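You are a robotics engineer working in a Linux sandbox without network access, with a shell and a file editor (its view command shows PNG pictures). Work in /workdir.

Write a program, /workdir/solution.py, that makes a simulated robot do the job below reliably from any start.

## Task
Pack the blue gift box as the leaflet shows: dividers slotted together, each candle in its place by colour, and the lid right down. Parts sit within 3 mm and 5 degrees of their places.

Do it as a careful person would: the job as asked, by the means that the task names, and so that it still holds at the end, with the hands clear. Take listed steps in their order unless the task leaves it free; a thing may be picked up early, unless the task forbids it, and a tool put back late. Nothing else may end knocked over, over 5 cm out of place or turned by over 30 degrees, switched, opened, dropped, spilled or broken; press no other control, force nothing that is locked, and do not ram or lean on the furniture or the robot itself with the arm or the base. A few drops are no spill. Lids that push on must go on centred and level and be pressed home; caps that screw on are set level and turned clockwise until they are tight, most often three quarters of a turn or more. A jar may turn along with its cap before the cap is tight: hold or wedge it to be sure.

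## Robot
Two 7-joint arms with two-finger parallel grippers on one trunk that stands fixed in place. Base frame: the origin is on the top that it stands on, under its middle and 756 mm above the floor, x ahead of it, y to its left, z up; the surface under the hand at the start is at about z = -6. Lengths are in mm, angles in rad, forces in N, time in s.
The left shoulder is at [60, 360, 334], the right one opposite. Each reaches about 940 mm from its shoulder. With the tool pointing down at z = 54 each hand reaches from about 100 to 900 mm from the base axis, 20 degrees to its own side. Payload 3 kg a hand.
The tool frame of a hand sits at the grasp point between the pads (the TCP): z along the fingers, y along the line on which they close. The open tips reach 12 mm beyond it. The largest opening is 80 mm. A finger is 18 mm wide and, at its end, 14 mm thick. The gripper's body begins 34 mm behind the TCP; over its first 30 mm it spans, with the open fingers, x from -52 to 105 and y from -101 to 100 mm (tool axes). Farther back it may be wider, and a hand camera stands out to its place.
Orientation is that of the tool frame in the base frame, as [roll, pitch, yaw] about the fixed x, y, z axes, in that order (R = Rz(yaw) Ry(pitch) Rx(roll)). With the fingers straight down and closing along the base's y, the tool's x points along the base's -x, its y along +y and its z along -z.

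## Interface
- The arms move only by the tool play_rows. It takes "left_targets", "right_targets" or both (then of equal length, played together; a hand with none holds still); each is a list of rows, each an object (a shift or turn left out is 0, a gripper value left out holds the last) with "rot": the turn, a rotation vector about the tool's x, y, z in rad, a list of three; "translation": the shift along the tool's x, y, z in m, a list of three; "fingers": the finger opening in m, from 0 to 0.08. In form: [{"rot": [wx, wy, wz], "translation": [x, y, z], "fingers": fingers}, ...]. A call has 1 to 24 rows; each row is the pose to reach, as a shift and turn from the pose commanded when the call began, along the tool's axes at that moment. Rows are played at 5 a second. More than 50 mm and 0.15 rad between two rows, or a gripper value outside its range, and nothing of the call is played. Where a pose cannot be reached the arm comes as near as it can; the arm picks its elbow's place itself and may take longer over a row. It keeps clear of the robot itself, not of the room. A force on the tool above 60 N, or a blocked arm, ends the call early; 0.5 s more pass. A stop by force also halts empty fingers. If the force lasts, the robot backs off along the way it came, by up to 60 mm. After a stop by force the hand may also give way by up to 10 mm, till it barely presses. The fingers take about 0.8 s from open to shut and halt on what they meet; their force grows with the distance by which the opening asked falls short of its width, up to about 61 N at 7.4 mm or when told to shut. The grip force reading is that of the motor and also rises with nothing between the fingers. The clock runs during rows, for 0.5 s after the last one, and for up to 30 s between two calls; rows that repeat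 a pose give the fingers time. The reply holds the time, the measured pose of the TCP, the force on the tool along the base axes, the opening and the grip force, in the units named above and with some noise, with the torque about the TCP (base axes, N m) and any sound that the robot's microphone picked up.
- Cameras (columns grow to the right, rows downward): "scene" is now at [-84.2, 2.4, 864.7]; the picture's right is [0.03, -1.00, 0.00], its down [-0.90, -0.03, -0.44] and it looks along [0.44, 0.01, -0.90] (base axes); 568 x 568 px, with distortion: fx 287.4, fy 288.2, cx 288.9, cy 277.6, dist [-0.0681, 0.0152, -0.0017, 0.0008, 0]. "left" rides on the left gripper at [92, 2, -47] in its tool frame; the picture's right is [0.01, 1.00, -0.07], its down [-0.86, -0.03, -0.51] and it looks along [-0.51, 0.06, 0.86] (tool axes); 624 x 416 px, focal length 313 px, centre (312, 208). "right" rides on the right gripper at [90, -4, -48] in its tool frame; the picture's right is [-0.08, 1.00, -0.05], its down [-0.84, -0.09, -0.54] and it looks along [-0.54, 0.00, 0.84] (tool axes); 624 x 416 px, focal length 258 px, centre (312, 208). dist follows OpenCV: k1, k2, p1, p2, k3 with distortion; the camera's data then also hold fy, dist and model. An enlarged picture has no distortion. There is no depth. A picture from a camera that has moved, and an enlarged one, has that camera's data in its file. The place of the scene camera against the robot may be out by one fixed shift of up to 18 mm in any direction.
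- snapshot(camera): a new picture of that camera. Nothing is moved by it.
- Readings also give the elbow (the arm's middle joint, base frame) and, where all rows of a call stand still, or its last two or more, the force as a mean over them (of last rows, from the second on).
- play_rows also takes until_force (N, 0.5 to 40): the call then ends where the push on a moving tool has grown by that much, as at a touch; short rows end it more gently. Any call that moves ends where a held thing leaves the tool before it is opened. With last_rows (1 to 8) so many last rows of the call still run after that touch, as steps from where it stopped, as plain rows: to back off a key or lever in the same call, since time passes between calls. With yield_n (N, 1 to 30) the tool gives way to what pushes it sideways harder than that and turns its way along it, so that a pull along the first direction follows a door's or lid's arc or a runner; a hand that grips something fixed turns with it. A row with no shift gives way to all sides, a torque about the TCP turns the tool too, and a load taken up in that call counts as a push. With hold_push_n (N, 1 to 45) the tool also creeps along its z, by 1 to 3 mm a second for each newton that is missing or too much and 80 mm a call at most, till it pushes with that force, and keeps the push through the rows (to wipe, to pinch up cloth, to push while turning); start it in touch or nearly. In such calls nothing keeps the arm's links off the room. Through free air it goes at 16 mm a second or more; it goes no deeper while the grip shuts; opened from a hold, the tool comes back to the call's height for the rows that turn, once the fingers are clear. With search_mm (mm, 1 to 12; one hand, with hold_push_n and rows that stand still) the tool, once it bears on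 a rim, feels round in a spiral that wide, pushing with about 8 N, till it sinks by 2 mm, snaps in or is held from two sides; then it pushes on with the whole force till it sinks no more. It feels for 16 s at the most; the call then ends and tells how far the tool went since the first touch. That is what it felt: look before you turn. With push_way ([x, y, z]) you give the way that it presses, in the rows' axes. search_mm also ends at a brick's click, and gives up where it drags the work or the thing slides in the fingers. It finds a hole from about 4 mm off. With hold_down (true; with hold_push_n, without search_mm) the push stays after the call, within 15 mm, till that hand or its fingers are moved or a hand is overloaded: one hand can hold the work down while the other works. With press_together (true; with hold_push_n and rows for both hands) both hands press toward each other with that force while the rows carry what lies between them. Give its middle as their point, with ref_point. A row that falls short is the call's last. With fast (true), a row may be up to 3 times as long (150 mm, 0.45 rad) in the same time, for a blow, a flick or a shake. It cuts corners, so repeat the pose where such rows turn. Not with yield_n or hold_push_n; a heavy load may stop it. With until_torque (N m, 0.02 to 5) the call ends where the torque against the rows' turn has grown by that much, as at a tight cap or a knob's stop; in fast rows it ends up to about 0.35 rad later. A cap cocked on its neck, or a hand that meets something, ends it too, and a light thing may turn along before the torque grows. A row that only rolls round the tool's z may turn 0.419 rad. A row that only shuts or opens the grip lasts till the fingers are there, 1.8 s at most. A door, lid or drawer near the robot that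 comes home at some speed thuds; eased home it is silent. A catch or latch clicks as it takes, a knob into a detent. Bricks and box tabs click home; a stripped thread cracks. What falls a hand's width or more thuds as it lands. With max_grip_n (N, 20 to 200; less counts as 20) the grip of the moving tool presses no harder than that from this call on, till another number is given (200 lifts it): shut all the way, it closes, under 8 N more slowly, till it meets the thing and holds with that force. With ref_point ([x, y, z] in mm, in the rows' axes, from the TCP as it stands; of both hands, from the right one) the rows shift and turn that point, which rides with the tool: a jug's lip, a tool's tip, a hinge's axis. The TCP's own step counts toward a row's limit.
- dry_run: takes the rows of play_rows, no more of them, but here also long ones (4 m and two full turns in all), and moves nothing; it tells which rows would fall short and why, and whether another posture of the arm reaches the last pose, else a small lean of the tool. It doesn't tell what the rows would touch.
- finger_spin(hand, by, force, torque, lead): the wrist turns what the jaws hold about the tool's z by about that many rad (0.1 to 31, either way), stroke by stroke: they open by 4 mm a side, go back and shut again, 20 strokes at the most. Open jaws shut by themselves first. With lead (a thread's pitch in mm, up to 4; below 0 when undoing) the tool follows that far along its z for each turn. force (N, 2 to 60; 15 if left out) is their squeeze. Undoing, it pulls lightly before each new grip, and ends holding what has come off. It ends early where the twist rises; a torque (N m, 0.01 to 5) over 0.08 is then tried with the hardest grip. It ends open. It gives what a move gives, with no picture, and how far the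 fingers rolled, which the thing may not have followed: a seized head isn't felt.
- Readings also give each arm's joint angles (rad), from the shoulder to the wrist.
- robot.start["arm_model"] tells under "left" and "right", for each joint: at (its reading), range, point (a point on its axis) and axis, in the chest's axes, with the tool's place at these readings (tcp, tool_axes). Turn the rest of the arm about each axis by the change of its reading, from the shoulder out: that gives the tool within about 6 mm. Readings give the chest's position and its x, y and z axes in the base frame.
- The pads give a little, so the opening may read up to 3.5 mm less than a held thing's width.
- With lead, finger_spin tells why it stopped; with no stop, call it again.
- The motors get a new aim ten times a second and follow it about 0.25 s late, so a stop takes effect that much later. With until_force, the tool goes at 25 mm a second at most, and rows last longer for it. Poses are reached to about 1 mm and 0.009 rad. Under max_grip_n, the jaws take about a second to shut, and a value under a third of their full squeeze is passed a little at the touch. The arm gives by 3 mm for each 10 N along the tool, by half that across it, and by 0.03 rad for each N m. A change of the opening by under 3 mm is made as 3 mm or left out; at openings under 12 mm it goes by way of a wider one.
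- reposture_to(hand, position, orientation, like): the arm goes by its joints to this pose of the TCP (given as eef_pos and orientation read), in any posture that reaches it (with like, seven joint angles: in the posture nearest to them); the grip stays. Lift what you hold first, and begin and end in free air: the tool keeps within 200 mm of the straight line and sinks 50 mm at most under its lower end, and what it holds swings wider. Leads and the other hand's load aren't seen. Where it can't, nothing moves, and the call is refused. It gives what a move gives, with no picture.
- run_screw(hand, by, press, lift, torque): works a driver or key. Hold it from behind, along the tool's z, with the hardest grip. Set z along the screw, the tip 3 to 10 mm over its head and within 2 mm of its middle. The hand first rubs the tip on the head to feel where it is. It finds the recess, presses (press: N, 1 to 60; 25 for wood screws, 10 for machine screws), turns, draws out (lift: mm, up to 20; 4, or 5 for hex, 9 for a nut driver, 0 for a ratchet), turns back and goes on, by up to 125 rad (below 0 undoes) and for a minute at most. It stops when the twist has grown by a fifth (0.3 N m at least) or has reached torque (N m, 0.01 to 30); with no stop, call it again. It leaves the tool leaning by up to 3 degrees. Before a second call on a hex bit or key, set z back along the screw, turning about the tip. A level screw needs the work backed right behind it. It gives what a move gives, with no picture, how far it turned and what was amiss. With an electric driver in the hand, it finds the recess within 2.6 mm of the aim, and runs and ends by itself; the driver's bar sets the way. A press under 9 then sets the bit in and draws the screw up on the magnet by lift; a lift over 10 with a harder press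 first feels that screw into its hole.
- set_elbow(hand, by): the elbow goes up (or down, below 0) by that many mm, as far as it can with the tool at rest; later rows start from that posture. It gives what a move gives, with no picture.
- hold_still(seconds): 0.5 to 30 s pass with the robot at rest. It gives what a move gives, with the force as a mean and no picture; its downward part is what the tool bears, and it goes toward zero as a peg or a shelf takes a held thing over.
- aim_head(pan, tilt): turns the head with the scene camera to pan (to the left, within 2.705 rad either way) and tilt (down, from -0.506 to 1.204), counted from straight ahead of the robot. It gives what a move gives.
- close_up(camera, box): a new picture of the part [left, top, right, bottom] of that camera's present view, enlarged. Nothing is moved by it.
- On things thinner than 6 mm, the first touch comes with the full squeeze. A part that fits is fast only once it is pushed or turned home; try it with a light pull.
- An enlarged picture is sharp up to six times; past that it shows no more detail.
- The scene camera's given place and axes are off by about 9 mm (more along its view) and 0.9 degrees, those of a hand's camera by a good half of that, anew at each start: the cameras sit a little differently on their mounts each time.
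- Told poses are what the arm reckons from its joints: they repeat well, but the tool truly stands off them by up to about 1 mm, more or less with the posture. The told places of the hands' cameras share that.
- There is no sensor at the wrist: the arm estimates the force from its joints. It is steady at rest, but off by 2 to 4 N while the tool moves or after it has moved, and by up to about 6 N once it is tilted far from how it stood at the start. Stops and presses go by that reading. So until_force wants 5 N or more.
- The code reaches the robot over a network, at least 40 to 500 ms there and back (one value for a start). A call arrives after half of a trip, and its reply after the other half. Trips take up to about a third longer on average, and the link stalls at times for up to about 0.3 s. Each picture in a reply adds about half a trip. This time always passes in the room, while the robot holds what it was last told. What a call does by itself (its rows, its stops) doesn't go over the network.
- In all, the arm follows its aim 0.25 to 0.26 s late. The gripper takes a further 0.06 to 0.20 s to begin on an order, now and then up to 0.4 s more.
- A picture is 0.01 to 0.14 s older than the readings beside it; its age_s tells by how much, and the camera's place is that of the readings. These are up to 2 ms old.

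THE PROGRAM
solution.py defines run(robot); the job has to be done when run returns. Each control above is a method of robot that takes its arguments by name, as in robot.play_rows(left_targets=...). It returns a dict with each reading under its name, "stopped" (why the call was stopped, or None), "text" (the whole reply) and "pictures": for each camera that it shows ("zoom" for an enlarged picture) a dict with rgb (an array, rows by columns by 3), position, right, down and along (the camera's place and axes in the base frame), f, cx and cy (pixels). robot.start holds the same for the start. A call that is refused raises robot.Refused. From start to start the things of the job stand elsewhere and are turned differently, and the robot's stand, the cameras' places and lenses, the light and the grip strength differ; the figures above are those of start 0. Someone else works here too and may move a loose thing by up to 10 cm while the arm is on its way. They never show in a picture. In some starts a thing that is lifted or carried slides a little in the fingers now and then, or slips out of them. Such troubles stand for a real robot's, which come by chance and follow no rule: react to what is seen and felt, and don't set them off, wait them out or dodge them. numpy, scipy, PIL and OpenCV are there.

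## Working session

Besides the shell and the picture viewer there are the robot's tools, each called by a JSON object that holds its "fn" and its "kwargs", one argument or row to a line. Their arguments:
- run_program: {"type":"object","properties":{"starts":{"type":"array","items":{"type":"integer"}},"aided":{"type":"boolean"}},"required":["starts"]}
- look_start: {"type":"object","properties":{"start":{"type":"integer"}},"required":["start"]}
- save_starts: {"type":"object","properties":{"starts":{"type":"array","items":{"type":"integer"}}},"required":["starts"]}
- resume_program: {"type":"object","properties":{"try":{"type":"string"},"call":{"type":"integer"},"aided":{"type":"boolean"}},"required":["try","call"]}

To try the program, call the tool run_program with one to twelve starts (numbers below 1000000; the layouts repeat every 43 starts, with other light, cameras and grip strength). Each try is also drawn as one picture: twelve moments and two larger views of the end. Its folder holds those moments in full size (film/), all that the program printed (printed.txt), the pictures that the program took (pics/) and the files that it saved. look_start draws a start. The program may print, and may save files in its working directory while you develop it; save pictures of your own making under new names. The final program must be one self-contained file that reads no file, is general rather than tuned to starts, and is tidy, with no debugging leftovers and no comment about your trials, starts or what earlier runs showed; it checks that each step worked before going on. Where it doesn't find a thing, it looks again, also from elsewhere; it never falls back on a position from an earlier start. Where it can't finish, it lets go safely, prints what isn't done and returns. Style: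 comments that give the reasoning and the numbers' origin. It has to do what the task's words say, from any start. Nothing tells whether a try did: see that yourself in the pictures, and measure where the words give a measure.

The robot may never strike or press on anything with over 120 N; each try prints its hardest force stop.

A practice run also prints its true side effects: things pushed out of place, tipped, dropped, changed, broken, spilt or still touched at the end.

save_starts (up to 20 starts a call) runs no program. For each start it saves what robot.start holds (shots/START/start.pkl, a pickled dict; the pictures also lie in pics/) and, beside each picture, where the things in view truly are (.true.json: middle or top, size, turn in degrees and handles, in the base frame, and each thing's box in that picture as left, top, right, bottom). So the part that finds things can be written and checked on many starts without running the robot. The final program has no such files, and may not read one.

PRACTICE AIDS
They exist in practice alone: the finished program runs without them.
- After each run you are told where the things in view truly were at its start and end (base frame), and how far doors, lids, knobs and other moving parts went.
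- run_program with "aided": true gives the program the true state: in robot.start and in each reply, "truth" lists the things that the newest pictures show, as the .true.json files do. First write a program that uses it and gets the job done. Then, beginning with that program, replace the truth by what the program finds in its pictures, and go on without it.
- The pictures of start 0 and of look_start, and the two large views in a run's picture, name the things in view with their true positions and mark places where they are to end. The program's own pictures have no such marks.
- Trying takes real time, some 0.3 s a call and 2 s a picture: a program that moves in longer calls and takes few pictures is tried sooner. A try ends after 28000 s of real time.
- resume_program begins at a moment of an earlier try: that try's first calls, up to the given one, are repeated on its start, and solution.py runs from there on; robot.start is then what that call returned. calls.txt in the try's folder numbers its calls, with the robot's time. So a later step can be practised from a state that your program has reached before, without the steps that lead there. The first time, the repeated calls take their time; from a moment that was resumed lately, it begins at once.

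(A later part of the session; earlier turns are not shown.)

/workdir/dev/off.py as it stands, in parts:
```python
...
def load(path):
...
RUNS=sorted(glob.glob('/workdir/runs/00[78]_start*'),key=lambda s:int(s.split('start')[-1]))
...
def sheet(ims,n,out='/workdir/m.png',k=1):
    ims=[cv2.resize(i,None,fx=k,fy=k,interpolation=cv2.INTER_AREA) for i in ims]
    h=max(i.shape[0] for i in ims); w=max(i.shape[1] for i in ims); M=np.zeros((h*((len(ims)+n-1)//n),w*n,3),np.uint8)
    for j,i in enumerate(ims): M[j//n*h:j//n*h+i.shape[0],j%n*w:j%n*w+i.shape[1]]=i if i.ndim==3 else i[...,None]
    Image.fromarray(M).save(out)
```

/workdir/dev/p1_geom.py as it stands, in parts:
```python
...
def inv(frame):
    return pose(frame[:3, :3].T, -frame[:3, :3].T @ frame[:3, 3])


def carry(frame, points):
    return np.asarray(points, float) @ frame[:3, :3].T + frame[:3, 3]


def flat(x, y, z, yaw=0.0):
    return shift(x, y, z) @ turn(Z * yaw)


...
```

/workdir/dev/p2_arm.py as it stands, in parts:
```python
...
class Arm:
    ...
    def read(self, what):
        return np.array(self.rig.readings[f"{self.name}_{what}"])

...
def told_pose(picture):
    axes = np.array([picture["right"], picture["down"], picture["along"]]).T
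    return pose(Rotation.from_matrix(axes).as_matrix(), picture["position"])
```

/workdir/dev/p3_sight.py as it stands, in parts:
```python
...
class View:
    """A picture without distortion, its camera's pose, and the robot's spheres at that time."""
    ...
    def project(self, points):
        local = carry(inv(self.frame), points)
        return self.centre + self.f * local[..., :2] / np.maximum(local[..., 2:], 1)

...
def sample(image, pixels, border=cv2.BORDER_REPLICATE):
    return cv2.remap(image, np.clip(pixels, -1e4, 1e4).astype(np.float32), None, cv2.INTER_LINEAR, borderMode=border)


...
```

```bash
cd /workdir && cat dev/t3.py; cat dev/t4.py; cat dev/collect.py; cat mont.py; nproc; free -g
```

```text
exec(open('/workdir/dev/off.py').read())
def box_shape(d):
    x=74.25; y,ledge,lx,ly,top,ox,oy,ix,iy,fl=d
    return Shape([block([-x,-y,0],[x,y,fl])]+[b for s in (1,-1) for b in moved(flat(0,0,0,np.pi*(s<0)),[block([ix,-y,0],[x,y,ledge]),block([-x,iy,0],[x,y,ledge]),block([ix,-ly,0],[lx,ly,top-2]),block([-lx,iy,0],[lx,ly,top-2]),block([ix,-oy,0],[ox,oy,top]),block([-ox,iy,0],[ox,oy,top])])],
      loop(x,y,0,1,1,BLUE,True),loop(x,y,ledge,1,-1,BLUE,True),mirrored(edge([x,y,0],[x,y,ledge],[-1,-1,0],BLUE,True)),
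      loop(lx,ly,ledge,1,1,LIGHT),loop(ox,oy,top,1,0,LIGHT),loop(ix,iy,top,-1,0,LIGHT),loop(ix,iy,fl,1,0,LIGHT))
D0=np.array([50.9,22,71.7,48.3,34.8,71,47.6,69.5,46.1,2.5])
if __name__=='__main__':
  out={}
  for r in RUNS:
    V,truth,rig=load(r); t=[t for t in truth if t['name']=='gift box'][0]
    B0=flat(*t['centre'][:2],t['foot_top_z'][0],np.radians(t['yaw'])); s0=t['size'][0]/148.5
    vs=[v for v in V if v.tag=='gift box' and v.zoom]; box=Thing('box',box_shape(D0),B0); fix={}
    def setter(x):
        box.frame=B0@flat(*x[:4]); Thing.scale=s0+x[4]
        for i,c in enumerate(('left','right','scene')): fix[c]=twist(x[5+6*i:11+6*i])
        for v in vs: v.frame=v.told@fix[v.camera]
    t0=time.time()
    x=adjust([(v,box) for v in vs],setter,[1,1,1,.02,.01]+([4]*3+[.008]*3)*2+[15]*3+[.015]*3,[30,20,12,8,5,3,2,1.5,1])
    print(r[-8:],x[:3],x[3:5]*100,x[5:8],x[8:11]*57,x[11:14],x[14:17]*57,x[17:20],np.array([support([v],box,within=.4)[0] for v in vs]).min().round(2),'%.1f'%(time.time()-t0))
    out[r]=(dict(fix),box.frame,Thing.scale)
    if r.endswith('t6'): sheet([draw(v,[box],k=1.5) for v in (vs[1],vs[5],vs[6],vs[8])],2)
  pickle.dump(out,open('/workdir/dev/cal.pkl','wb'))
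exec(open('/workdir/dev/off.py').read())
from scipy.spatial import cKDTree
def box_shape(d):
    x=74.25; y,ledge,lx,ly,top,ox,oy,ix,iy,fl,ch=d
    return Shape([block([-x,-y,0],[x,y,fl])]+[b for s in (1,-1) for b in moved(flat(0,0,0,np.pi*(s<0)),[block([ix,-y,0],[x,y,ledge]),block([-x,iy,0],[x,y,ledge]),block([ix,-ly,0],[lx,ly,ch]),block([-lx,iy,0],[lx,ly,ch]),block([ix,-oy,0],[ox,oy,top]),block([-ox,iy,0],[ox,oy,top])])],
      loop(x,y,0,1,1,BLUE,True),loop(x,y,ledge,1,-1,BLUE,True),mirrored(edge([x,y,0],[x,y,ledge],[-1,-1,0],BLUE,True)),
      loop(lx,ly,ledge,1,1,LIGHT),loop(lx,ly,ch,1,1,LIGHT),loop(ox,oy,top,1,0,LIGHT),loop(ix,iy,top,-1,0,LIGHT),loop(ix,iy,fl,1,0,LIGHT))
def lid_shape(d):
    x=74.25; y,h,w,w2=d
    return Shape([block([-x,-y,0],[x,y,h]),block([-44,-9,h],[44,9,h+20])],
      loop(x,y,0,1,1,BLUE,True),loop(x,y,h,1,-1,BLUE,True),mirrored(edge([x,y,0],[x,y,h],[-1,-1,0],BLUE,True),
      edge([46,w,h],[x,w,h],[0,-1,0],YELLOW),edge([w2,11,h],[w2,y,h],[-1,0,0],YELLOW),edge([x,w,0],[x,w,h],[0,-1,0],YELLOW),edge([w2,y,0],[w2,y,h],[-1,0,0],YELLOW)))
def fitdims(make,d,items,reaches,spread=[1.5]*3+[.008]*3):
    d=np.array(d,float)
    for reach in reaches:
        sh=make(d); tree=cKDTree(sh.rows[:,:3]); dP=[(make(d+1e-4*e).rows[:,:3]-sh.rows[:,:3])*10 for e in np.eye(len(d))]
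        H=np.eye(len(d)); g=np.zeros(len(d)); R=[]
        for v,t in items:
            t.shape=sh; F=t.frame
            def st(x): t.frame=F@twist(x)
            adjust([(v,t)],st,spread,[reach]); F=t.frame
            tr=trace(v,t,[],reach); ok=tr[3]; m=misses(v,t,tr); idx=tree.query(tr[0])[1]
            J=[(misses(v,t,(tr[0]+p[idx],*tr[1:]))-m)/1e-3 for p in dP]; K=[]
            for e in np.eye(6): st(e*spread*1e-3); K.append((misses(v,t,tr)-m)/1e-3)
            t.frame=F; J=np.array(J).T[ok]; K=np.array(K).T[ok]; m=m[ok]; w=np.sqrt(1/(1+(m/(reach*.25))**2)**1.5)[:,None]
            J=J*w;K=K*w; mm=m*w[:,0]; P=K@np.linalg.solve(K.T@K+.1*np.eye(6),K.T@J); H+=J.T@(J-P); g+=(J-P).T@mm; R+=list(abs(m))
        d-=np.linalg.solve(H,g); print(reach,d,np.median(R).round(3))
    return d
if __name__=='__main__':
  cal=pickle.load(open('/workdir/dev/cal.pkl','rb')); B=[];L=[]
  for r in RUNS:
    V,truth,rig=load(r); fix,F,s=cal[r]
    for v in V:
        v.frame=v.told@fix[v.camera]
        if v.zoom and v.tag=='gift box': t=Thing('b',None,F); t.scale=s; B.append((v,t))
        if v.zoom and v.tag=='gift box lid':
            u=[t for t in truth if t['name']=='gift box lid'][0]; t=Thing('l',None,flat(*u['centre'][:2],u['foot_top_z'][0],np.radians(u['yaw']))); t.scale=s; L.append((v,t))
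  fitdims(box_shape,[50.9,22,71.7,48.3,34.8,71,47.6,69.5,46.1,2.5,32.5],B,[2,1.5,1,1,.8,.8])
  fitdims(lid_shape,[50.9,44,8,8],L,[10,6,4,3,2,1.5,1,1],[5]*3+[.02]*3)
  sheet([draw(v,[t]) for v,t in L[:6]],3)

import pickle,time
def proj(p,T,P):
    K=np.array([[p['f'],0,p['cx']],[0,p.get('fy',p['f']),p['cy']],[0,0,1]])
    return cv2.projectPoints(carry(inv(T),P).reshape(-1,3),np.zeros(3),np.zeros(3),K,np.array(p.get('dist',np.zeros(5)),float))[0].reshape(-1,2)
def run(robot):
    rig=Rig(robot); log=[]; truth={(t['name'],tuple(t['centre'])):t for t in robot.start['truth']}
    def pic(cam,tag,P=None):
        if P is None: r=rig.call('snapshot',camera=cam); p=r['pictures'][cam]
        else:
            L=rig.lenses[cam]; T=told_pose(L) if cam=='scene' else rig.arms[cam].tool@rig.arms[cam].mount
            uv=np.clip(proj(L,T,P),0,np.array(L['rgb'].shape[1::-1])); r=rig.call('close_up',camera=cam,box=[*map(float,uv.min(0)),*map(float,uv.max(0))]); p=r['pictures']['zoom']
        for t in r['truth']: truth.setdefault((t['name'],tuple(t['centre'])),t)
        log.append(dict(cam=cam,tag=tag,pic=p,zoom=P is not None,rd={k:v for k,v in rig.readings.items() if k.startswith(('left_','right_','chest'))}))
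    def corners(t,m=0): return carry(flat(*t['centre'],np.radians(t['yaw'])),np.array(list(itertools.product([-1,1],repeat=3)))*(np.array(t['size'])/2+m))
    def solids():
        out=[np.array([[0,0,1,-12.]])]
        for t in truth.values():
            if 'size' in t:
                h=np.array(t['size'])/2; b=block(-h,h)
                if 'leaflet' in t['name']: b=np.r_[b,[[0,-.892,.451,-26]]]
                out+=moved(flat(*t['centre'],np.radians(t['yaw'])),[b])
            else: out+=moved(flat(*t['centre']),[drum(120,-50,100)])
        return out
    def go(a,tools):
        S=solids(); best=sorted([(*a.plan([T],S,beside=a.other.body()),T) for T in tools if a.hand_room(T,S,80)>10],key=lambda x:x[0])
        for c,q,T in best[:3]:
            if q is None: break
            try: a.travel(T,q,S); return True
            except Trouble as e: print(e,T[:3,3].round(),q.round(2))
        print('no go',a.name,tools[0][:3,3]); return False
    def park(a): go(a,[flat(330,520*a.side,330,-a.side*2.2)@DOWN])
    def looking(a,P,yaw,d,tilt=0):
        R=turn(Z*yaw)@DOWN@turn(Y*tilt); return shift(*(P-carry(R@a.mount,[0,0,d])))@R
    try:
        for a in rig.arms.values(): a.line(shift(0,0,max(0,330-a.tool[2,3]))@a.aim,40)
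        for a in rig.arms.values(): park(a); pic(a.name,'park')
        pic('scene','scene')
        for y in (-1,1): pic('scene','tile',[[100,y*560,0],[620,-y*60,0],[100,-y*60,0],[620,y*560,50]])
        T={t['name']:t for t in truth.values()}
        for n in ('gift box leaflet','gift box','gift box lid'): pic('scene',n,corners(T[n],25))
        pic('scene','dividers',np.vstack([corners(t,35) for t in truth.values() if t['name'].endswith('divider')]))
        B=np.array(T['gift box']['centre'])
        for a in rig.arms.values():
            y0=-a.side*0.8
            for yaw,d,tilt in ((y0,200,0),(y0+1.6,200,0),(y0-1.6,200,0),(y0,330,0),(y0,220,.45),(-a.side*1.57,330,-.4)):
                if go(a,[looking(a,B,yaw,d,tilt)]): pic(a.name,'gift box',corners(T['gift box'],12))
            pic(a.name,'gift box')
            for t in list(truth.values()):
                if t['centre'][1]*a.side>0 and ('votive' in t['name'] or t['name'] in('long divider','gift box lid')):
                    yaws=np.arange(8)*np.pi/4 if 'votive' in t['name'] else np.radians(t['yaw'])+np.array([0,np.pi])
                    if go(a,[looking(a,np.array(t['centre']),y,190,tl) for y in yaws for tl in (0,)]) or go(a,[looking(a,np.array(t['centre']),y,230,tl) for y in yaws for tl in (-.3,)]):
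                        pic(a.name,t['name']); pic(a.name,t['name'],corners(t,15))
                    if 'divider' in t['name'] and go(a,[looking(a,np.array(t['centre'])+[43,0,0],y+.8*k,210) for y in yaws for k in (-1,1)]): pic(a.name,'dividers')
            park(a)
    finally:
        pickle.dump(dict(log=log,truth=list(truth.values()),start={k:v for k,v in robot.start.items()}),open('log.pkl','wb'))
    print(len(log),rig.readings['time'])
import sys,numpy as np
from PIL import Image,ImageDraw
out=sys.argv[1]; n=int(sys.argv[2]); sc=float(sys.argv[3]); fs=sys.argv[4:]
ims=[]
for f in fs:
    im=Image.open(f).convert('RGB'); im=im.resize((int(im.width*sc),int(im.height*sc)),Image.LANCZOS)
    ImageDraw.Draw(im).text((2,2),f.replace('runs/','').replace('pics/',''),fill=(255,0,0)); ims.append(im)
w=max(i.width for i in ims); h=max(i.height for i in ims)
M=Image.new('RGB',(w*n,h*((len(ims)+n-1)//n)))
for i,im in enumerate(ims): M.paste(im,(i%n*w,i//n*h))
M.save(out)
2
               total        used        free      shared  buff/cache   available
Mem:               3           0           3           0           0           3
Swap:              0           0           0
```

```bash
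cd /workdir && cat > /tmp/a.py <<'E'
exec(open('/workdir/dev/off.py').read())
V,truth,rig=load(RUNS[2])
for i,v in enumerate(V): print(i,v.camera,v.tag,v.zoom,v.rgb.shape,round(v.f))
for t in truth: print(t)
sheet([v.rgb for v in V if v.camera=='scene'][:6],3)
E
python3 /tmp/a.py
```

```text
0 left park False (416, 624, 3) 281
1 right park False (416, 624, 3) 264
2 scene scene False (568, 568, 3) 300
3 scene tile True (568, 568, 3) 784
4 scene tile True (568, 568, 3) 783
5 scene gift box leaflet True (568, 568, 3) 873
6 scene gift box True (568, 568, 3) 2066
7 scene gift box lid True (568, 568, 3) 2365
8 scene dividers True (568, 568, 3) 2064
9 left gift box True (416, 624, 3) 481
10 left gift box True (416, 624, 3) 412
11 left gift box True (416, 624, 3) 419
12 left gift box True (416, 624, 3) 794
13 left gift box True (416, 624, 3) 483
14 left gift box True (416, 624, 3) 895
15 left gift box False (416, 624, 3) 281
16 left long divider False (416, 624, 3) 281
17 left long divider True (416, 624, 3) 459
18 left dividers False (416, 624, 3) 281
19 left purple votive False (416, 624, 3) 281
20 left purple votive True (416, 624, 3) 632
21 left yellow votive False (416, 624, 3) 281
22 left yellow votive True (416, 624, 3) 732
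23 left purple votive False (416, 624, 3) 281
24 left purple votive True (416, 624, 3) 755
25 right gift box True (416, 624, 3) 409
26 right gift box True (416, 624, 3) 457
27 right gift box True (416, 624, 3) 473
28 right gift box True (416, 624, 3) 683
29 right gift box True (416, 624, 3) 401
30 right gift box True (416, 624, 3) 904
31 right gift box False (416, 624, 3) 264
32 right cream votive False (416, 624, 3) 264
33 right cream votive True (416, 624, 3) 682
34 right cream votive False (416, 624, 3) 264
35 right cream votive True (416, 624, 3) 723
36 right gift box lid False (416, 624, 3) 264
37 right gift box lid True (416, 624, 3) 384
{'name': 'gift box', 'centre': [301.0, 19.0, 11.0], 'size': [144.0, 99.0, 34.0], 'yaw': -149.0, 'tilt': 0, 'foot_top_z': [-6.0, 28.0]}
{'name': 'long divider', 'centre': [252.0, 358.0, 22.0], 'size': [133.0, 2.0, 30.0], 'yaw': 95.0, 'tilt': 0, 'foot_top_z': [7.0, 37.0]}
{'name': 'short divider', 'centre': [294.0, 361.0, 22.0], 'size': [87.0, 2.0, 30.0], 'yaw': 95.0, 'tilt': 0, 'foot_top_z': [7.0, 37.0]}
{'name': 'short divider', 'centre': [336.0, 364.0, 22.0], 'size': [87.0, 2.0, 30.0], 'yaw': 95.0, 'tilt': 0, 'foot_top_z': [7.0, 37.0]}
{'name': 'cream votive', 'centre': [266.0, -240.0, 33.0], 'size': [38.0, 38.0, 54.0], 'yaw': 82.0, 'tilt': 0, 'foot_top_z': [5.0, 60.0]}
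{'name': 'purple votive', 'centre': [372.0, 405.0, 31.0], 'size': [38.0, 38.0, 54.0], 'yaw': 82.0, 'tilt': 0, 'foot_top_z': [4.0, 59.0]}
{'name': 'yellow votive', 'centre': [458.0, 359.0, 31.0], 'size': [38.0, 38.0, 54.0], 'yaw': 46.0, 'tilt': 0, 'foot_top_z': [4.0, 59.0]}
{'name': 'yellow votive', 'centre': [142.0, -241.0, 13.0], 'size': [38.0, 38.0, 54.0], 'yaw': -89.0, 'tilt': 90, 'foot_top_z': [-10.0, 35.0]}
{'name': 'purple votive', 'centre': [286.0, 191.0, 13.0], 'size': [38.0, 38.0, 54.0], 'yaw': -175.0, 'tilt': 90, 'foot_top_z': [-8.0, 35.0]}
{'name': 'cream votive', 'centre': [219.0, -327.0, 33.0], 'size': [38.0, 38.0, 54.0], 'yaw': 0.0, 'tilt': 0, 'foot_top_z': [5.0, 60.0]}
{'name': 'gift box lid', 'centre': [372.0, -280.0, 36.0], 'size': [144.0, 99.0, 61.0], 'yaw': 1.0, 'tilt': 0, 'foot_top_z': [5.0, 67.0]}
{'name': 'gift box leaflet', 'centre': [602.0, -307.0, 127.0], 'size': [420.0, 193.0, 265.0], 'yaw': -89.0, 'tilt': 0, 'foot_top_z': [-6.0, 259.0]}
{'name': 'yellow t-shirt', 'centre': [600.0, 94.0, 40.0], 'corners': [[520.0, -1.0, -1.0], [646.0, -23.0, 3.0], [686.0, 181.0, 62.0], [504.0, 194.0, 9.0]], 'top_z': 135.0, 'own_corners': [[502.0, 135.0, -4.0], [533.0, 117.0, -4.0], [503.0, 53.0, 25.0], [504.0, 67.0, -2.0]], 'lies_open': 0.12, 'neck': [658.0, 73.0, 73.0]}
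{'name': 'divider board', 'centre': [331.0, 364.0, 5.0], 'size': [243.0, 262.0, 22.0], 'yaw': -85.0, 'tilt': 0, 'foot_top_z': [-6.0, 16.0]}
{'name': 'lid board', 'centre': [342.0, -294.0, 0.0], 'size': [268.0, 280.0, 11.0], 'yaw': -87.0, 'tilt': 0, 'foot_top_z': [-6.0, 5.0]}
```

View /workdir/m.png

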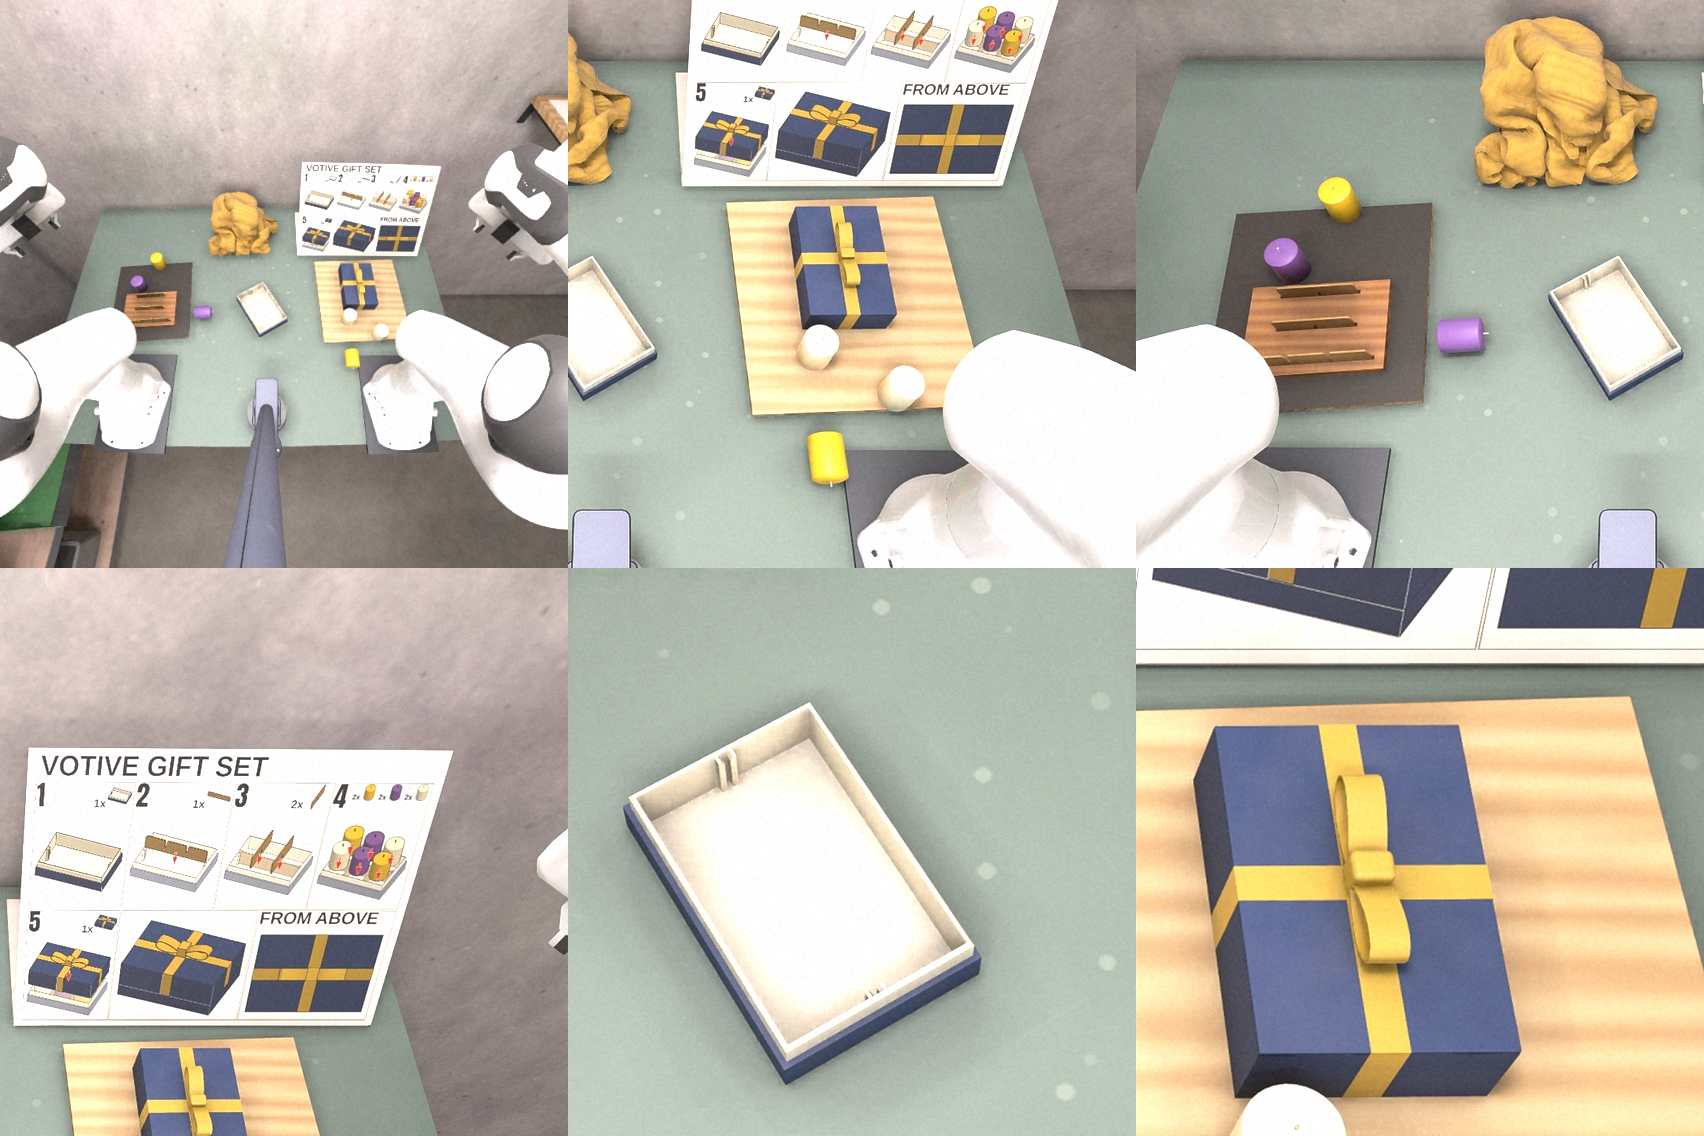

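```bash
cd /workdir && cat > /tmp/a.py <<'E'
exec(open('/workdir/dev/off.py').read())
V,truth,rig=load(RUNS[2])
sheet([V[i].rgb for i in (0,1,8,16,17,18,20,24,33)],3)
E
python3 /tmp/a.py
```

```text
(no output)
```

View /workdir/m.png

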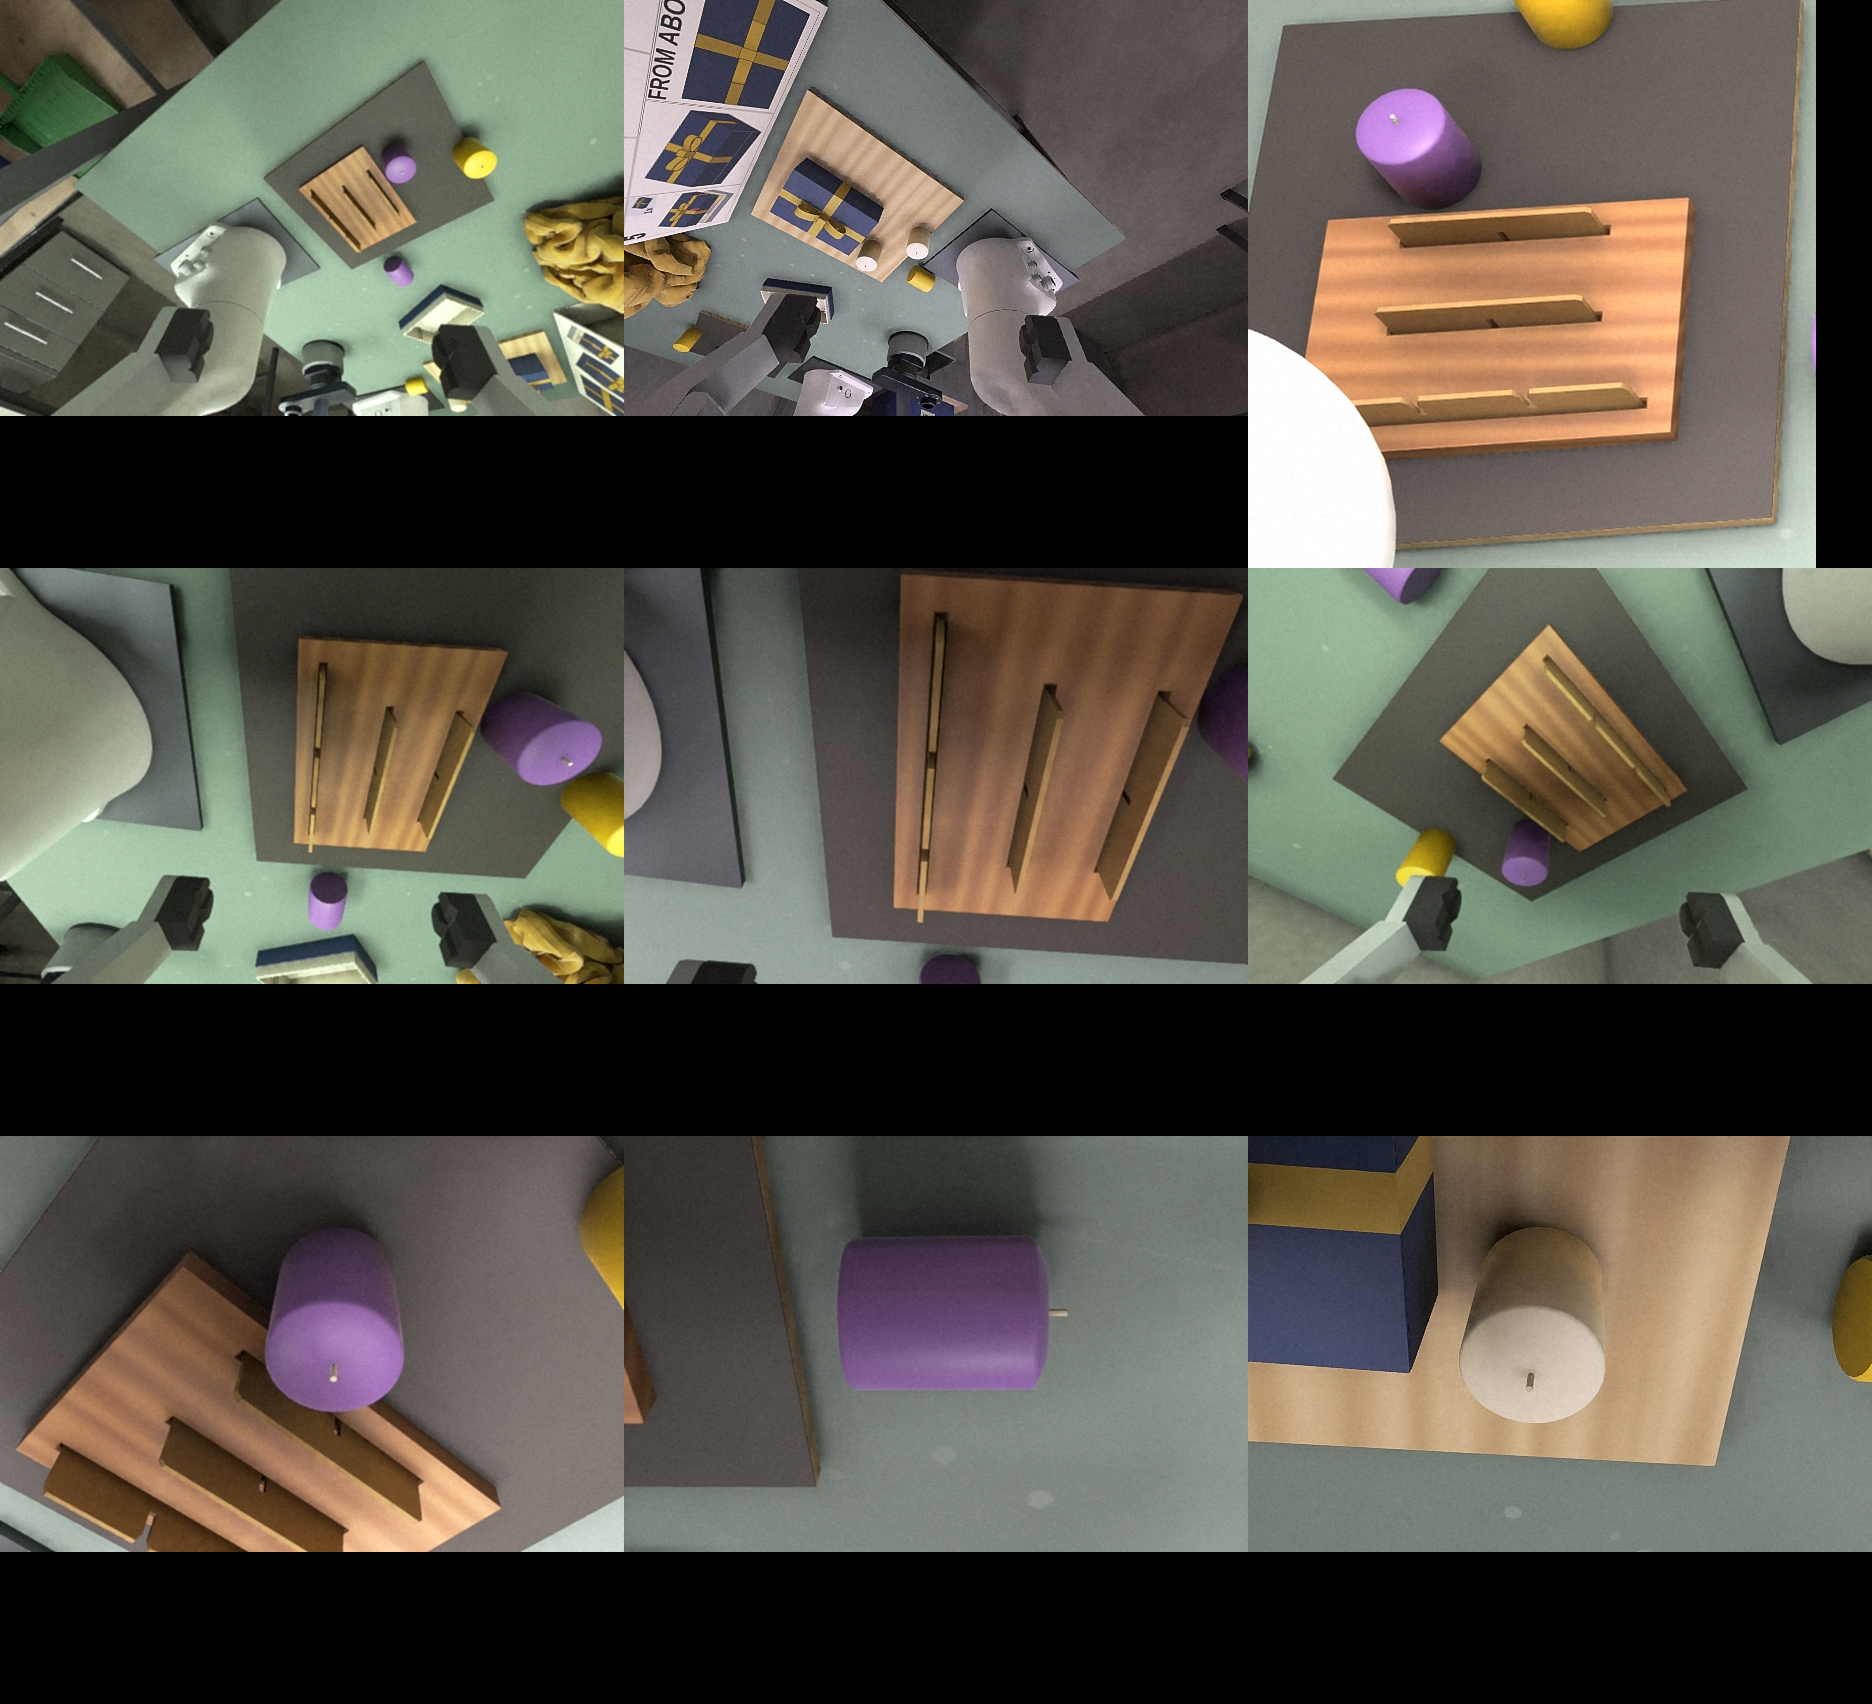

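```bash
cd /workdir && cat > dev/t5.py <<'E'
exec(open('/workdir/dev/off.py').read())
def straighten(picture):
    K=np.array([[picture['f'],0,picture['cx']],[0,picture.get('fy',picture['f']),picture['cy']],[0,0,1]])
    K2=K.copy(); K2[1,1]=picture['f']
    return dict(picture,rgb=cv2.undistort(np.asarray(picture['rgb']),K,np.array(picture.get('dist',np.zeros(5)),float),None,K2))
ims=[]
for s in range(31):
    st=pickle.load(open(f'shots/{s}/start.pkl','rb')); p=st['pictures']['scene']
    v=View('scene',straighten(p),told_pose(p),np.zeros((0,4)))
    xs,ys=np.arange(-300,1100,4.),np.arange(-1000,1000,4.)
    G=np.stack([*np.meshgrid(xs,ys,indexing='ij'),np.zeros((len(xs),len(ys)))],-1)
    px=v.project(G); L=cv2.GaussianBlur(sample(v.log,px),(0,0),1); rgb=sample(v.rgb,px)
    ch=np.stack([L@RED,L@BLUE],-1)
    mid=(abs(G[...,0]-150)<70)&(abs(G[...,1])<200)
    ref=np.median(ch[mid],0); lum=np.median((L@LIGHT)[mid])
    m=(np.linalg.norm(ch-ref,axis=-1)<0.06)&(abs(L@LIGHT-lum)<0.6)
    m=ndimage.binary_opening(m,iterations=3)
    lab,n=ndimage.label(m); core=(abs(G[...,0]-300)<300)&(abs(G[...,1])<480)
    m=np.isin(lab,np.unique(lab[core&m]))
    r=cv2.minAreaRect(G[m][:,:2].astype(np.float32)); c=cv2.boxPoints(r)
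    print(s,ref,np.round(r[0]),np.round(r[1]),round(r[2]))
    rgb[m]=rgb[m]*[.6,1,.6]
    cv2.polylines(rgb,[np.int32((c-[xs[0],ys[0]])/4)[:,::-1]],True,(255,0,0),1)
    ims.append(rgb[::-1,::-1])
sheet(ims[:30],6,k=.64)
E
python3 dev/t5.py
```

```text
0 [-0.07 -0.05] [331.  19.] [ 806. 1214.] 5
1 [-0.08 -0.09] [379. -27.] [ 824. 1231.] 2
2 [-0.03 -0.07] [364.   3.] [ 825. 1233.] 5
3 [-0.16 -0.08] [383.   9.] [ 801. 1198.] 3
4 [-0.1  -0.04] [332.  50.] [1235.  823.] 88
5 [-0.13 -0.11] [347. -32.] [1217.  810.] 84
6 [-0.05 -0.03] [296.  66.] [1212.  808.] 90
7 [-0.1   0.03] [299.  -5.] [ 796. 1192.] 2
8 [-0.12 -0.1 ] [277. 160.] [1217.  807.] 85
9 [-0.09 -0.06] [330. 113.] [1174.  782.] 88
10 [-0.07 -0.06] [311.  17.] [1217.  813.] 90
11 [-0.16 -0.13] [278. -72.] [1042. 1223.] 6
12 [-0.14 -0.05] [337.  99.] [ 786. 1192.] 3
13 [-0.14 -0.06] [356.  -5.] [1249.  835.] 88
14 [-0.11 -0.12] [368. -70.] [ 792. 1194.] 2
15 [-0.1  -0.01] [326.  12.] [ 804. 1200.] 0
16 [-0.12 -0.02] [363.  81.] [1287.  840.] 84
17 [-0.07 -0.1 ] [334.  40.] [1251.  837.] 86
18 [-0.07 -0.05] [350.  27.] [ 808. 1216.] 6
19 [-0.09 -0.1 ] [350. -25.] [ 804. 1208.] 3
20 [-0.14 -0.08] [345.  92.] [ 798. 1201.] 3
21 [-0.05 -0.09] [313. -36.] [ 823. 1227.] 5
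22 [-0.08  0.  ] [320.  58.] [ 819. 1223.] 5
23 [-0.04  0.02] [327. -87.] [ 815. 1229.] 5
24 [-0.17 -0.04] [351.  38.] [ 798. 1202.] 6
25 [-0.18 -0.06] [365.  -8.] [ 798. 1201.] 3
26 [-0.13 -0.02] [351.  54.] [ 809. 1217.] 6
27 [-0.07 -0.06] [350. -10.] [ 795. 1207.] 2
28 [-0.09 -0.11] [332. -57.] [ 803. 1204.] 4
29 [-0.06 -0.07] [337.  92.] [1216.  814.] 88
30 [-0.07 -0.04] [346.  -5.] [1188.  793.] 86
```

View /workdir/m.png

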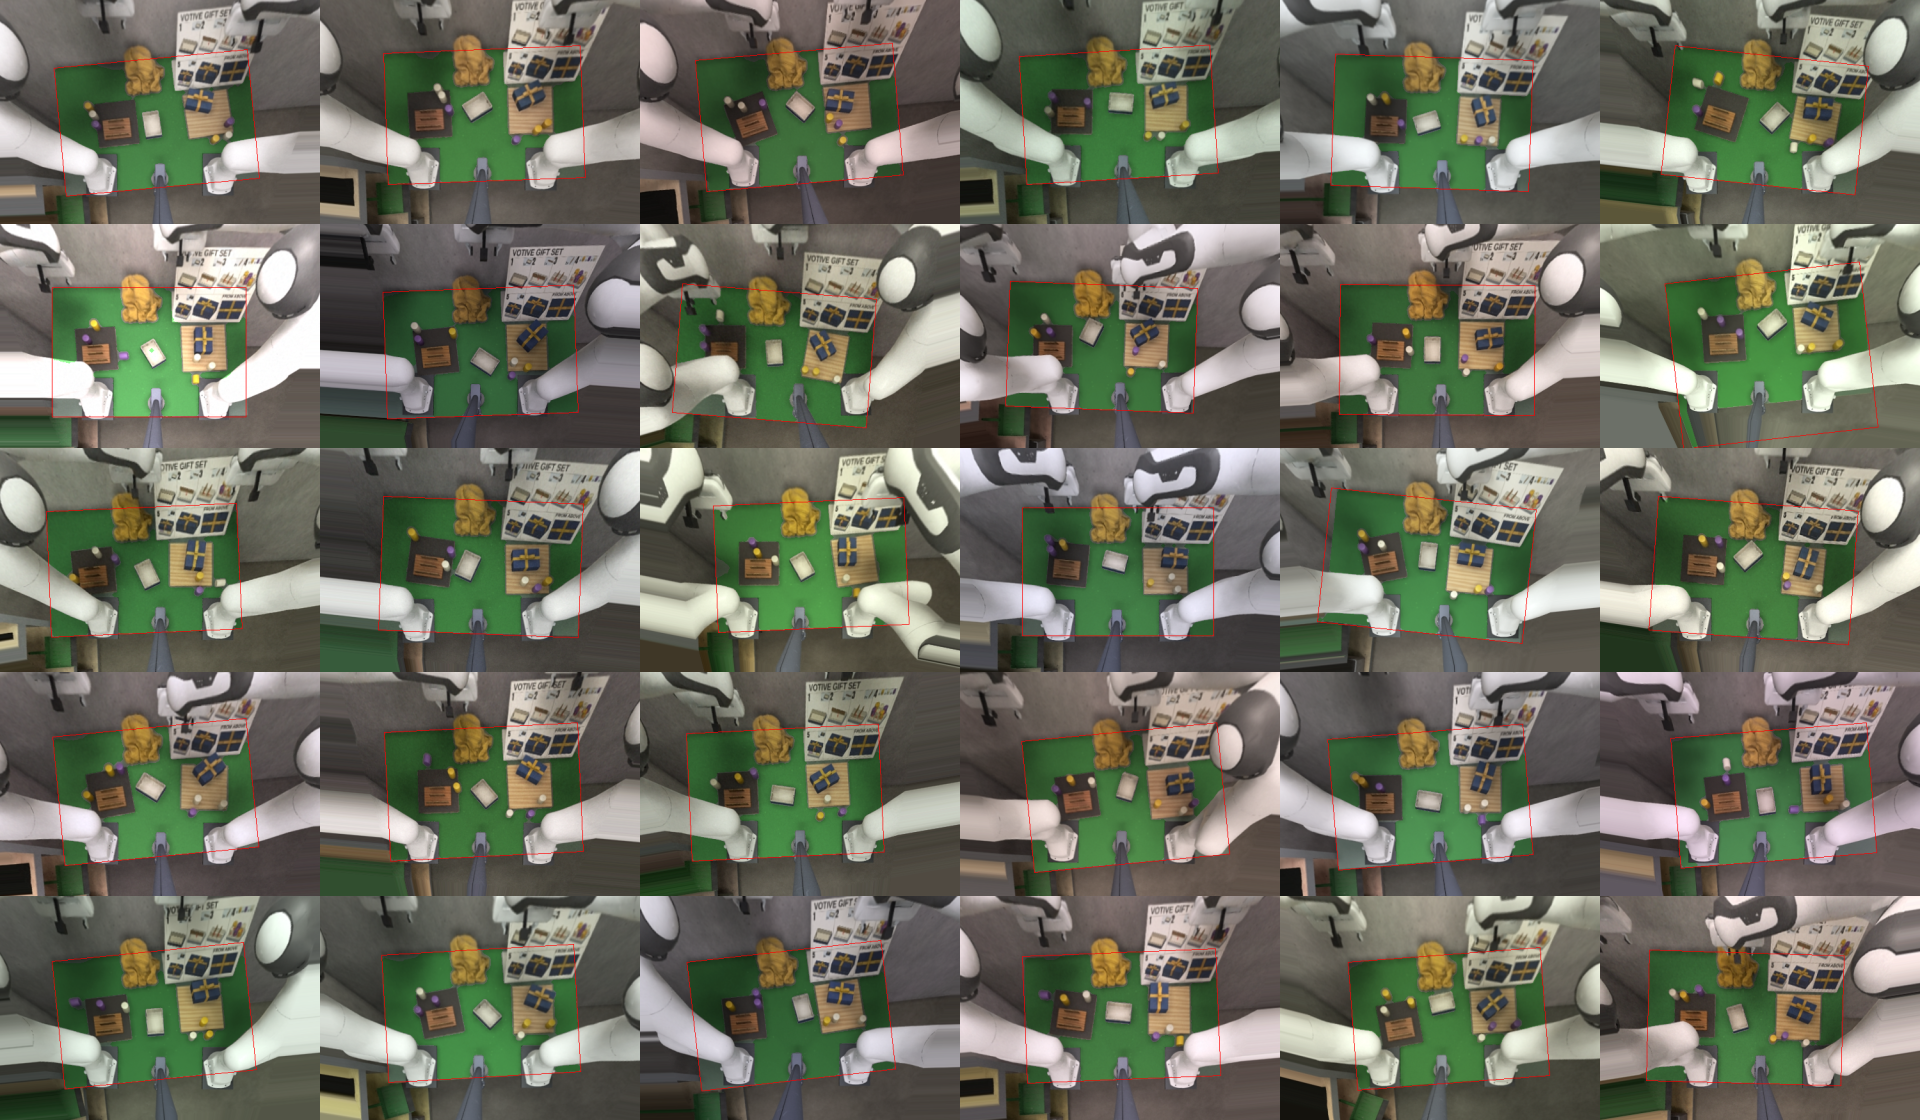

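```bash
cd /workdir && python3 - <<'E'
import re
s=open('dev/t3.py').read()
a=s.index('def box_shape'); b=s.index("if __name__")
t4=open('dev/t4.py').read()
s=s[:a]+t4[t4.index('def box_shape'):t4.index('def lid_shape')]+"D0=np.array([50.87,20.75,71.41,48.04,34.06,71.03,47.59,69.1,45.71,2.28,32.29])\n"+s[b:]
open('dev/t3.py','w').write(s)
E
python3 dev/t3.py
cat > /tmp/a.py <<'E'
exec(open('/workdir/dev/off.py').read())
cal=pickle.load(open('/workdir/dev/cal.pkl','rb'))
ims=[]
for r in RUNS[:8]:
    V,truth,rig=load(r); fix,F,s=cal[r]
    for v in V: v.frame=v.told@fix[v.camera]
    t=[t for t in truth if t['name']=='long divider'][0]
    T=flat(*t['centre'][:2],F[2,3],np.radians(t['yaw']))
    print(r[-4:],s,[ (inv(T)@flat(*u['centre'],np.radians(u['yaw'])))[:3,3].round(1).tolist()+u['size']+[u['yaw']] for u in truth if 'divider' in u['name']])
    v=[v for v in V if v.tag=='long divider' and not v.zoom]
    if not v: continue
    g=np.stack(np.meshgrid(np.arange(-100,100,.5),np.arange(40,-130,-.5),[21.5]),-1)[:,:,0]
    im=sample(v[0].rgb,v[0].project(carry(T,g)))
    im[::20,::4]=255; im[::4,::20]=255
    ims.append(im)
sheet(ims,4)
E
python3 /tmp/a.py
```

```text
7_start0 [ 0.8   0.06 -0.28] [ 1.02 -0.4 ] [-1.69 -1.67  0.16] [-0.25 -0.24  0.11] [ 0.4  -8.06 -5.32] [-0.57 -0.35 -0.3 ] [-1.66 -5.97 26.68] 0.39 3.0
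7_start5 [-0.41  0.14  0.74] [-0.05  0.1 ] [-3.06  4.    3.06] [ 0.19  0.17 -0.27] [-2.73  3.52  6.53] [ 0.18  0.24 -0.1 ] [ 1.87 -3.44 13.4 ] 0.7 3.1
7_start6 [0.59 0.07 0.76] [0.8 0.2] [-1.67  2.72 -0.77] [-0.38 -0.42  0.64] [ 4.7  -1.04 -3.62] [-0.18 -0.37 -0.28] [  7.79 -10.84  17.96] 0.69 3.1
8_start7 [ 0.35 -0.07  0.28] [-0.33 -0.25] [2.54 0.87 3.52] [ 0.03 -0.38  0.17] [ 1.32 -4.08 -3.02] [-0.96  0.47  0.38] [13.02 -0.62  1.3 ] 0.65 3.1
8_start8 [-0.39  0.15  0.7 ] [ 0.29 -0.34] [4.   2.43 2.54] [ 0.45 -0.1   0.35] [-0.67 -3.07 13.59] [-0.17 -0.32 -0.17] [-0.47  2.43  8.6 ] 0.76 2.7
_start12 [ 0.02 -0.3   0.99] [0.29 0.19] [-0.96  0.48 -9.16] [0.25 0.09 0.44] [-4.09 -2.74  3.83] [-0.87 -0.19  0.19] [ 6.75  8.89 -0.03] 0.76 3.0
_start14 [-0.44 -0.74  0.57] [ 0.9  -0.22] [ 1.6  -0.09  5.15] [0.12 0.03 0.16] [-7.6  -2.33  7.67] [-0.26  0.34 -0.33] [ 8.91  3.61 -1.65] 0.38 3.2
_start23 [-0.72 -0.38  0.5 ] [0.22 0.09] [2.   2.46 0.71] [ 0.4  -0.52  0.35] [ 2.88 -0.66  8.56] [-0.23 -0.3   0.25] [-0.27  9.01 14.61] 0.26 3.0
_start24 [ 0.3  -0.18  0.31] [-0.38 -0.2 ] [-1.37 -0.65  8.66] [ 0.22 -0.13 -0.41] [ 0.14 -0.64 -4.28] [0.3  0.14 0.72] [-5.08  1.12 14.51] 0.76 3.2
_start27 [-0.54  0.21  0.39] [-0.41 -0.36] [3.5  0.73 3.62] [ 0.45  0.5  -0.18] [-3.54  2.81  3.73] [ 0.18 -0.89 -0.39] [-0.    6.05 11.16] 0.73 3.1
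art0 0.9925862111709022 [[0.0, 0.0, 28.3, 136.0, 2.0, 31.0, 96.0], [0.5, -43.3, 28.3, 90.0, 2.0, 31.0, 96.0], [-0.0, -86.5, 28.3, 90.0, 2.0, 31.0, 96.0], [0.5, -81.5, 11.3, 250.0, 269.0, 22.0, -84.0]]
art5 1.0380824627049792 [[0.0, 0.0, 29.3, 142.0, 2.0, 32.0, 72.0], [0.9, -44.9, 29.3, 93.0, 2.0, 32.0, 72.0], [0.6, -89.2, 29.3, 93.0, 2.0, 32.0, 72.0], [1.3, -84.8, 11.3, 260.0, 280.0, 23.0, -108.0]]
art6 0.9717349018153343 [[0.0, 0.0, 27.2, 133.0, 2.0, 30.0, 95.0], [-0.7, -42.1, 27.2, 87.0, 2.0, 30.0, 95.0], [-1.3, -84.2, 27.2, 87.0, 2.0, 30.0, 95.0], [-0.9, -79.2, 10.2, 243.0, 262.0, 22.0, -85.0]]
art7 1.0278287632661496 [[0.0, 0.0, 28.7, 141.0, 2.0, 32.0, 97.0], [0.6, -44.4, 28.7, 93.0, 2.0, 32.0, 97.0], [0.2, -88.7, 28.7, 93.0, 2.0, 32.0, 97.0], [0.7, -84.7, 10.7, 258.0, 278.0, 23.0, -83.0]]
art8 0.9596006707146965 [[0.7, -42.0, 27.3, 86.0, 2.0, 30.0, 89.0], [0.4, -83.0, 27.3, 86.0, 2.0, 30.0, 89.0], [0.4, -79.0, 10.3, 241.0, 260.0, 21.0, -91.0], [0.0, 0.0, 27.3, 131.0, 2.0, 30.0, 89.0]]
rt12 1.032248260562177 [[0.0, 0.0, 29.0, 141.0, 2.0, 32.0, 97.0], [-0.4, -44.3, 29.0, 93.0, 2.0, 32.0, 97.0], [0.1, -89.7, 29.0, 93.0, 2.0, 32.0, 97.0], [-0.3, -84.6, 11.0, 259.0, 279.0, 23.0, -83.0]]
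rt14 0.9877227536763457 [[0.0, 0.0, 28.4, 136.0, 2.0, 31.0, 90.0], [-1.0, -43.0, 28.4, 89.0, 2.0, 31.0, 90.0], [-1.0, -86.0, 28.4, 89.0, 2.0, 31.0, 90.0], [-1.0, -81.0, 10.4, 249.0, 268.0, 22.0, -90.0]]
rt23 0.9974974475993891 [[0.0, 0.0, 28.5, 136.0, 2.0, 31.0, 98.0], [-1.0, -43.3, 28.5, 90.0, 2.0, 31.0, 98.0], [-1.1, -86.7, 28.5, 90.0, 2.0, 31.0, 98.0], [-1.4, -81.6, 10.5, 250.0, 270.0, 22.0, -82.0]]
```

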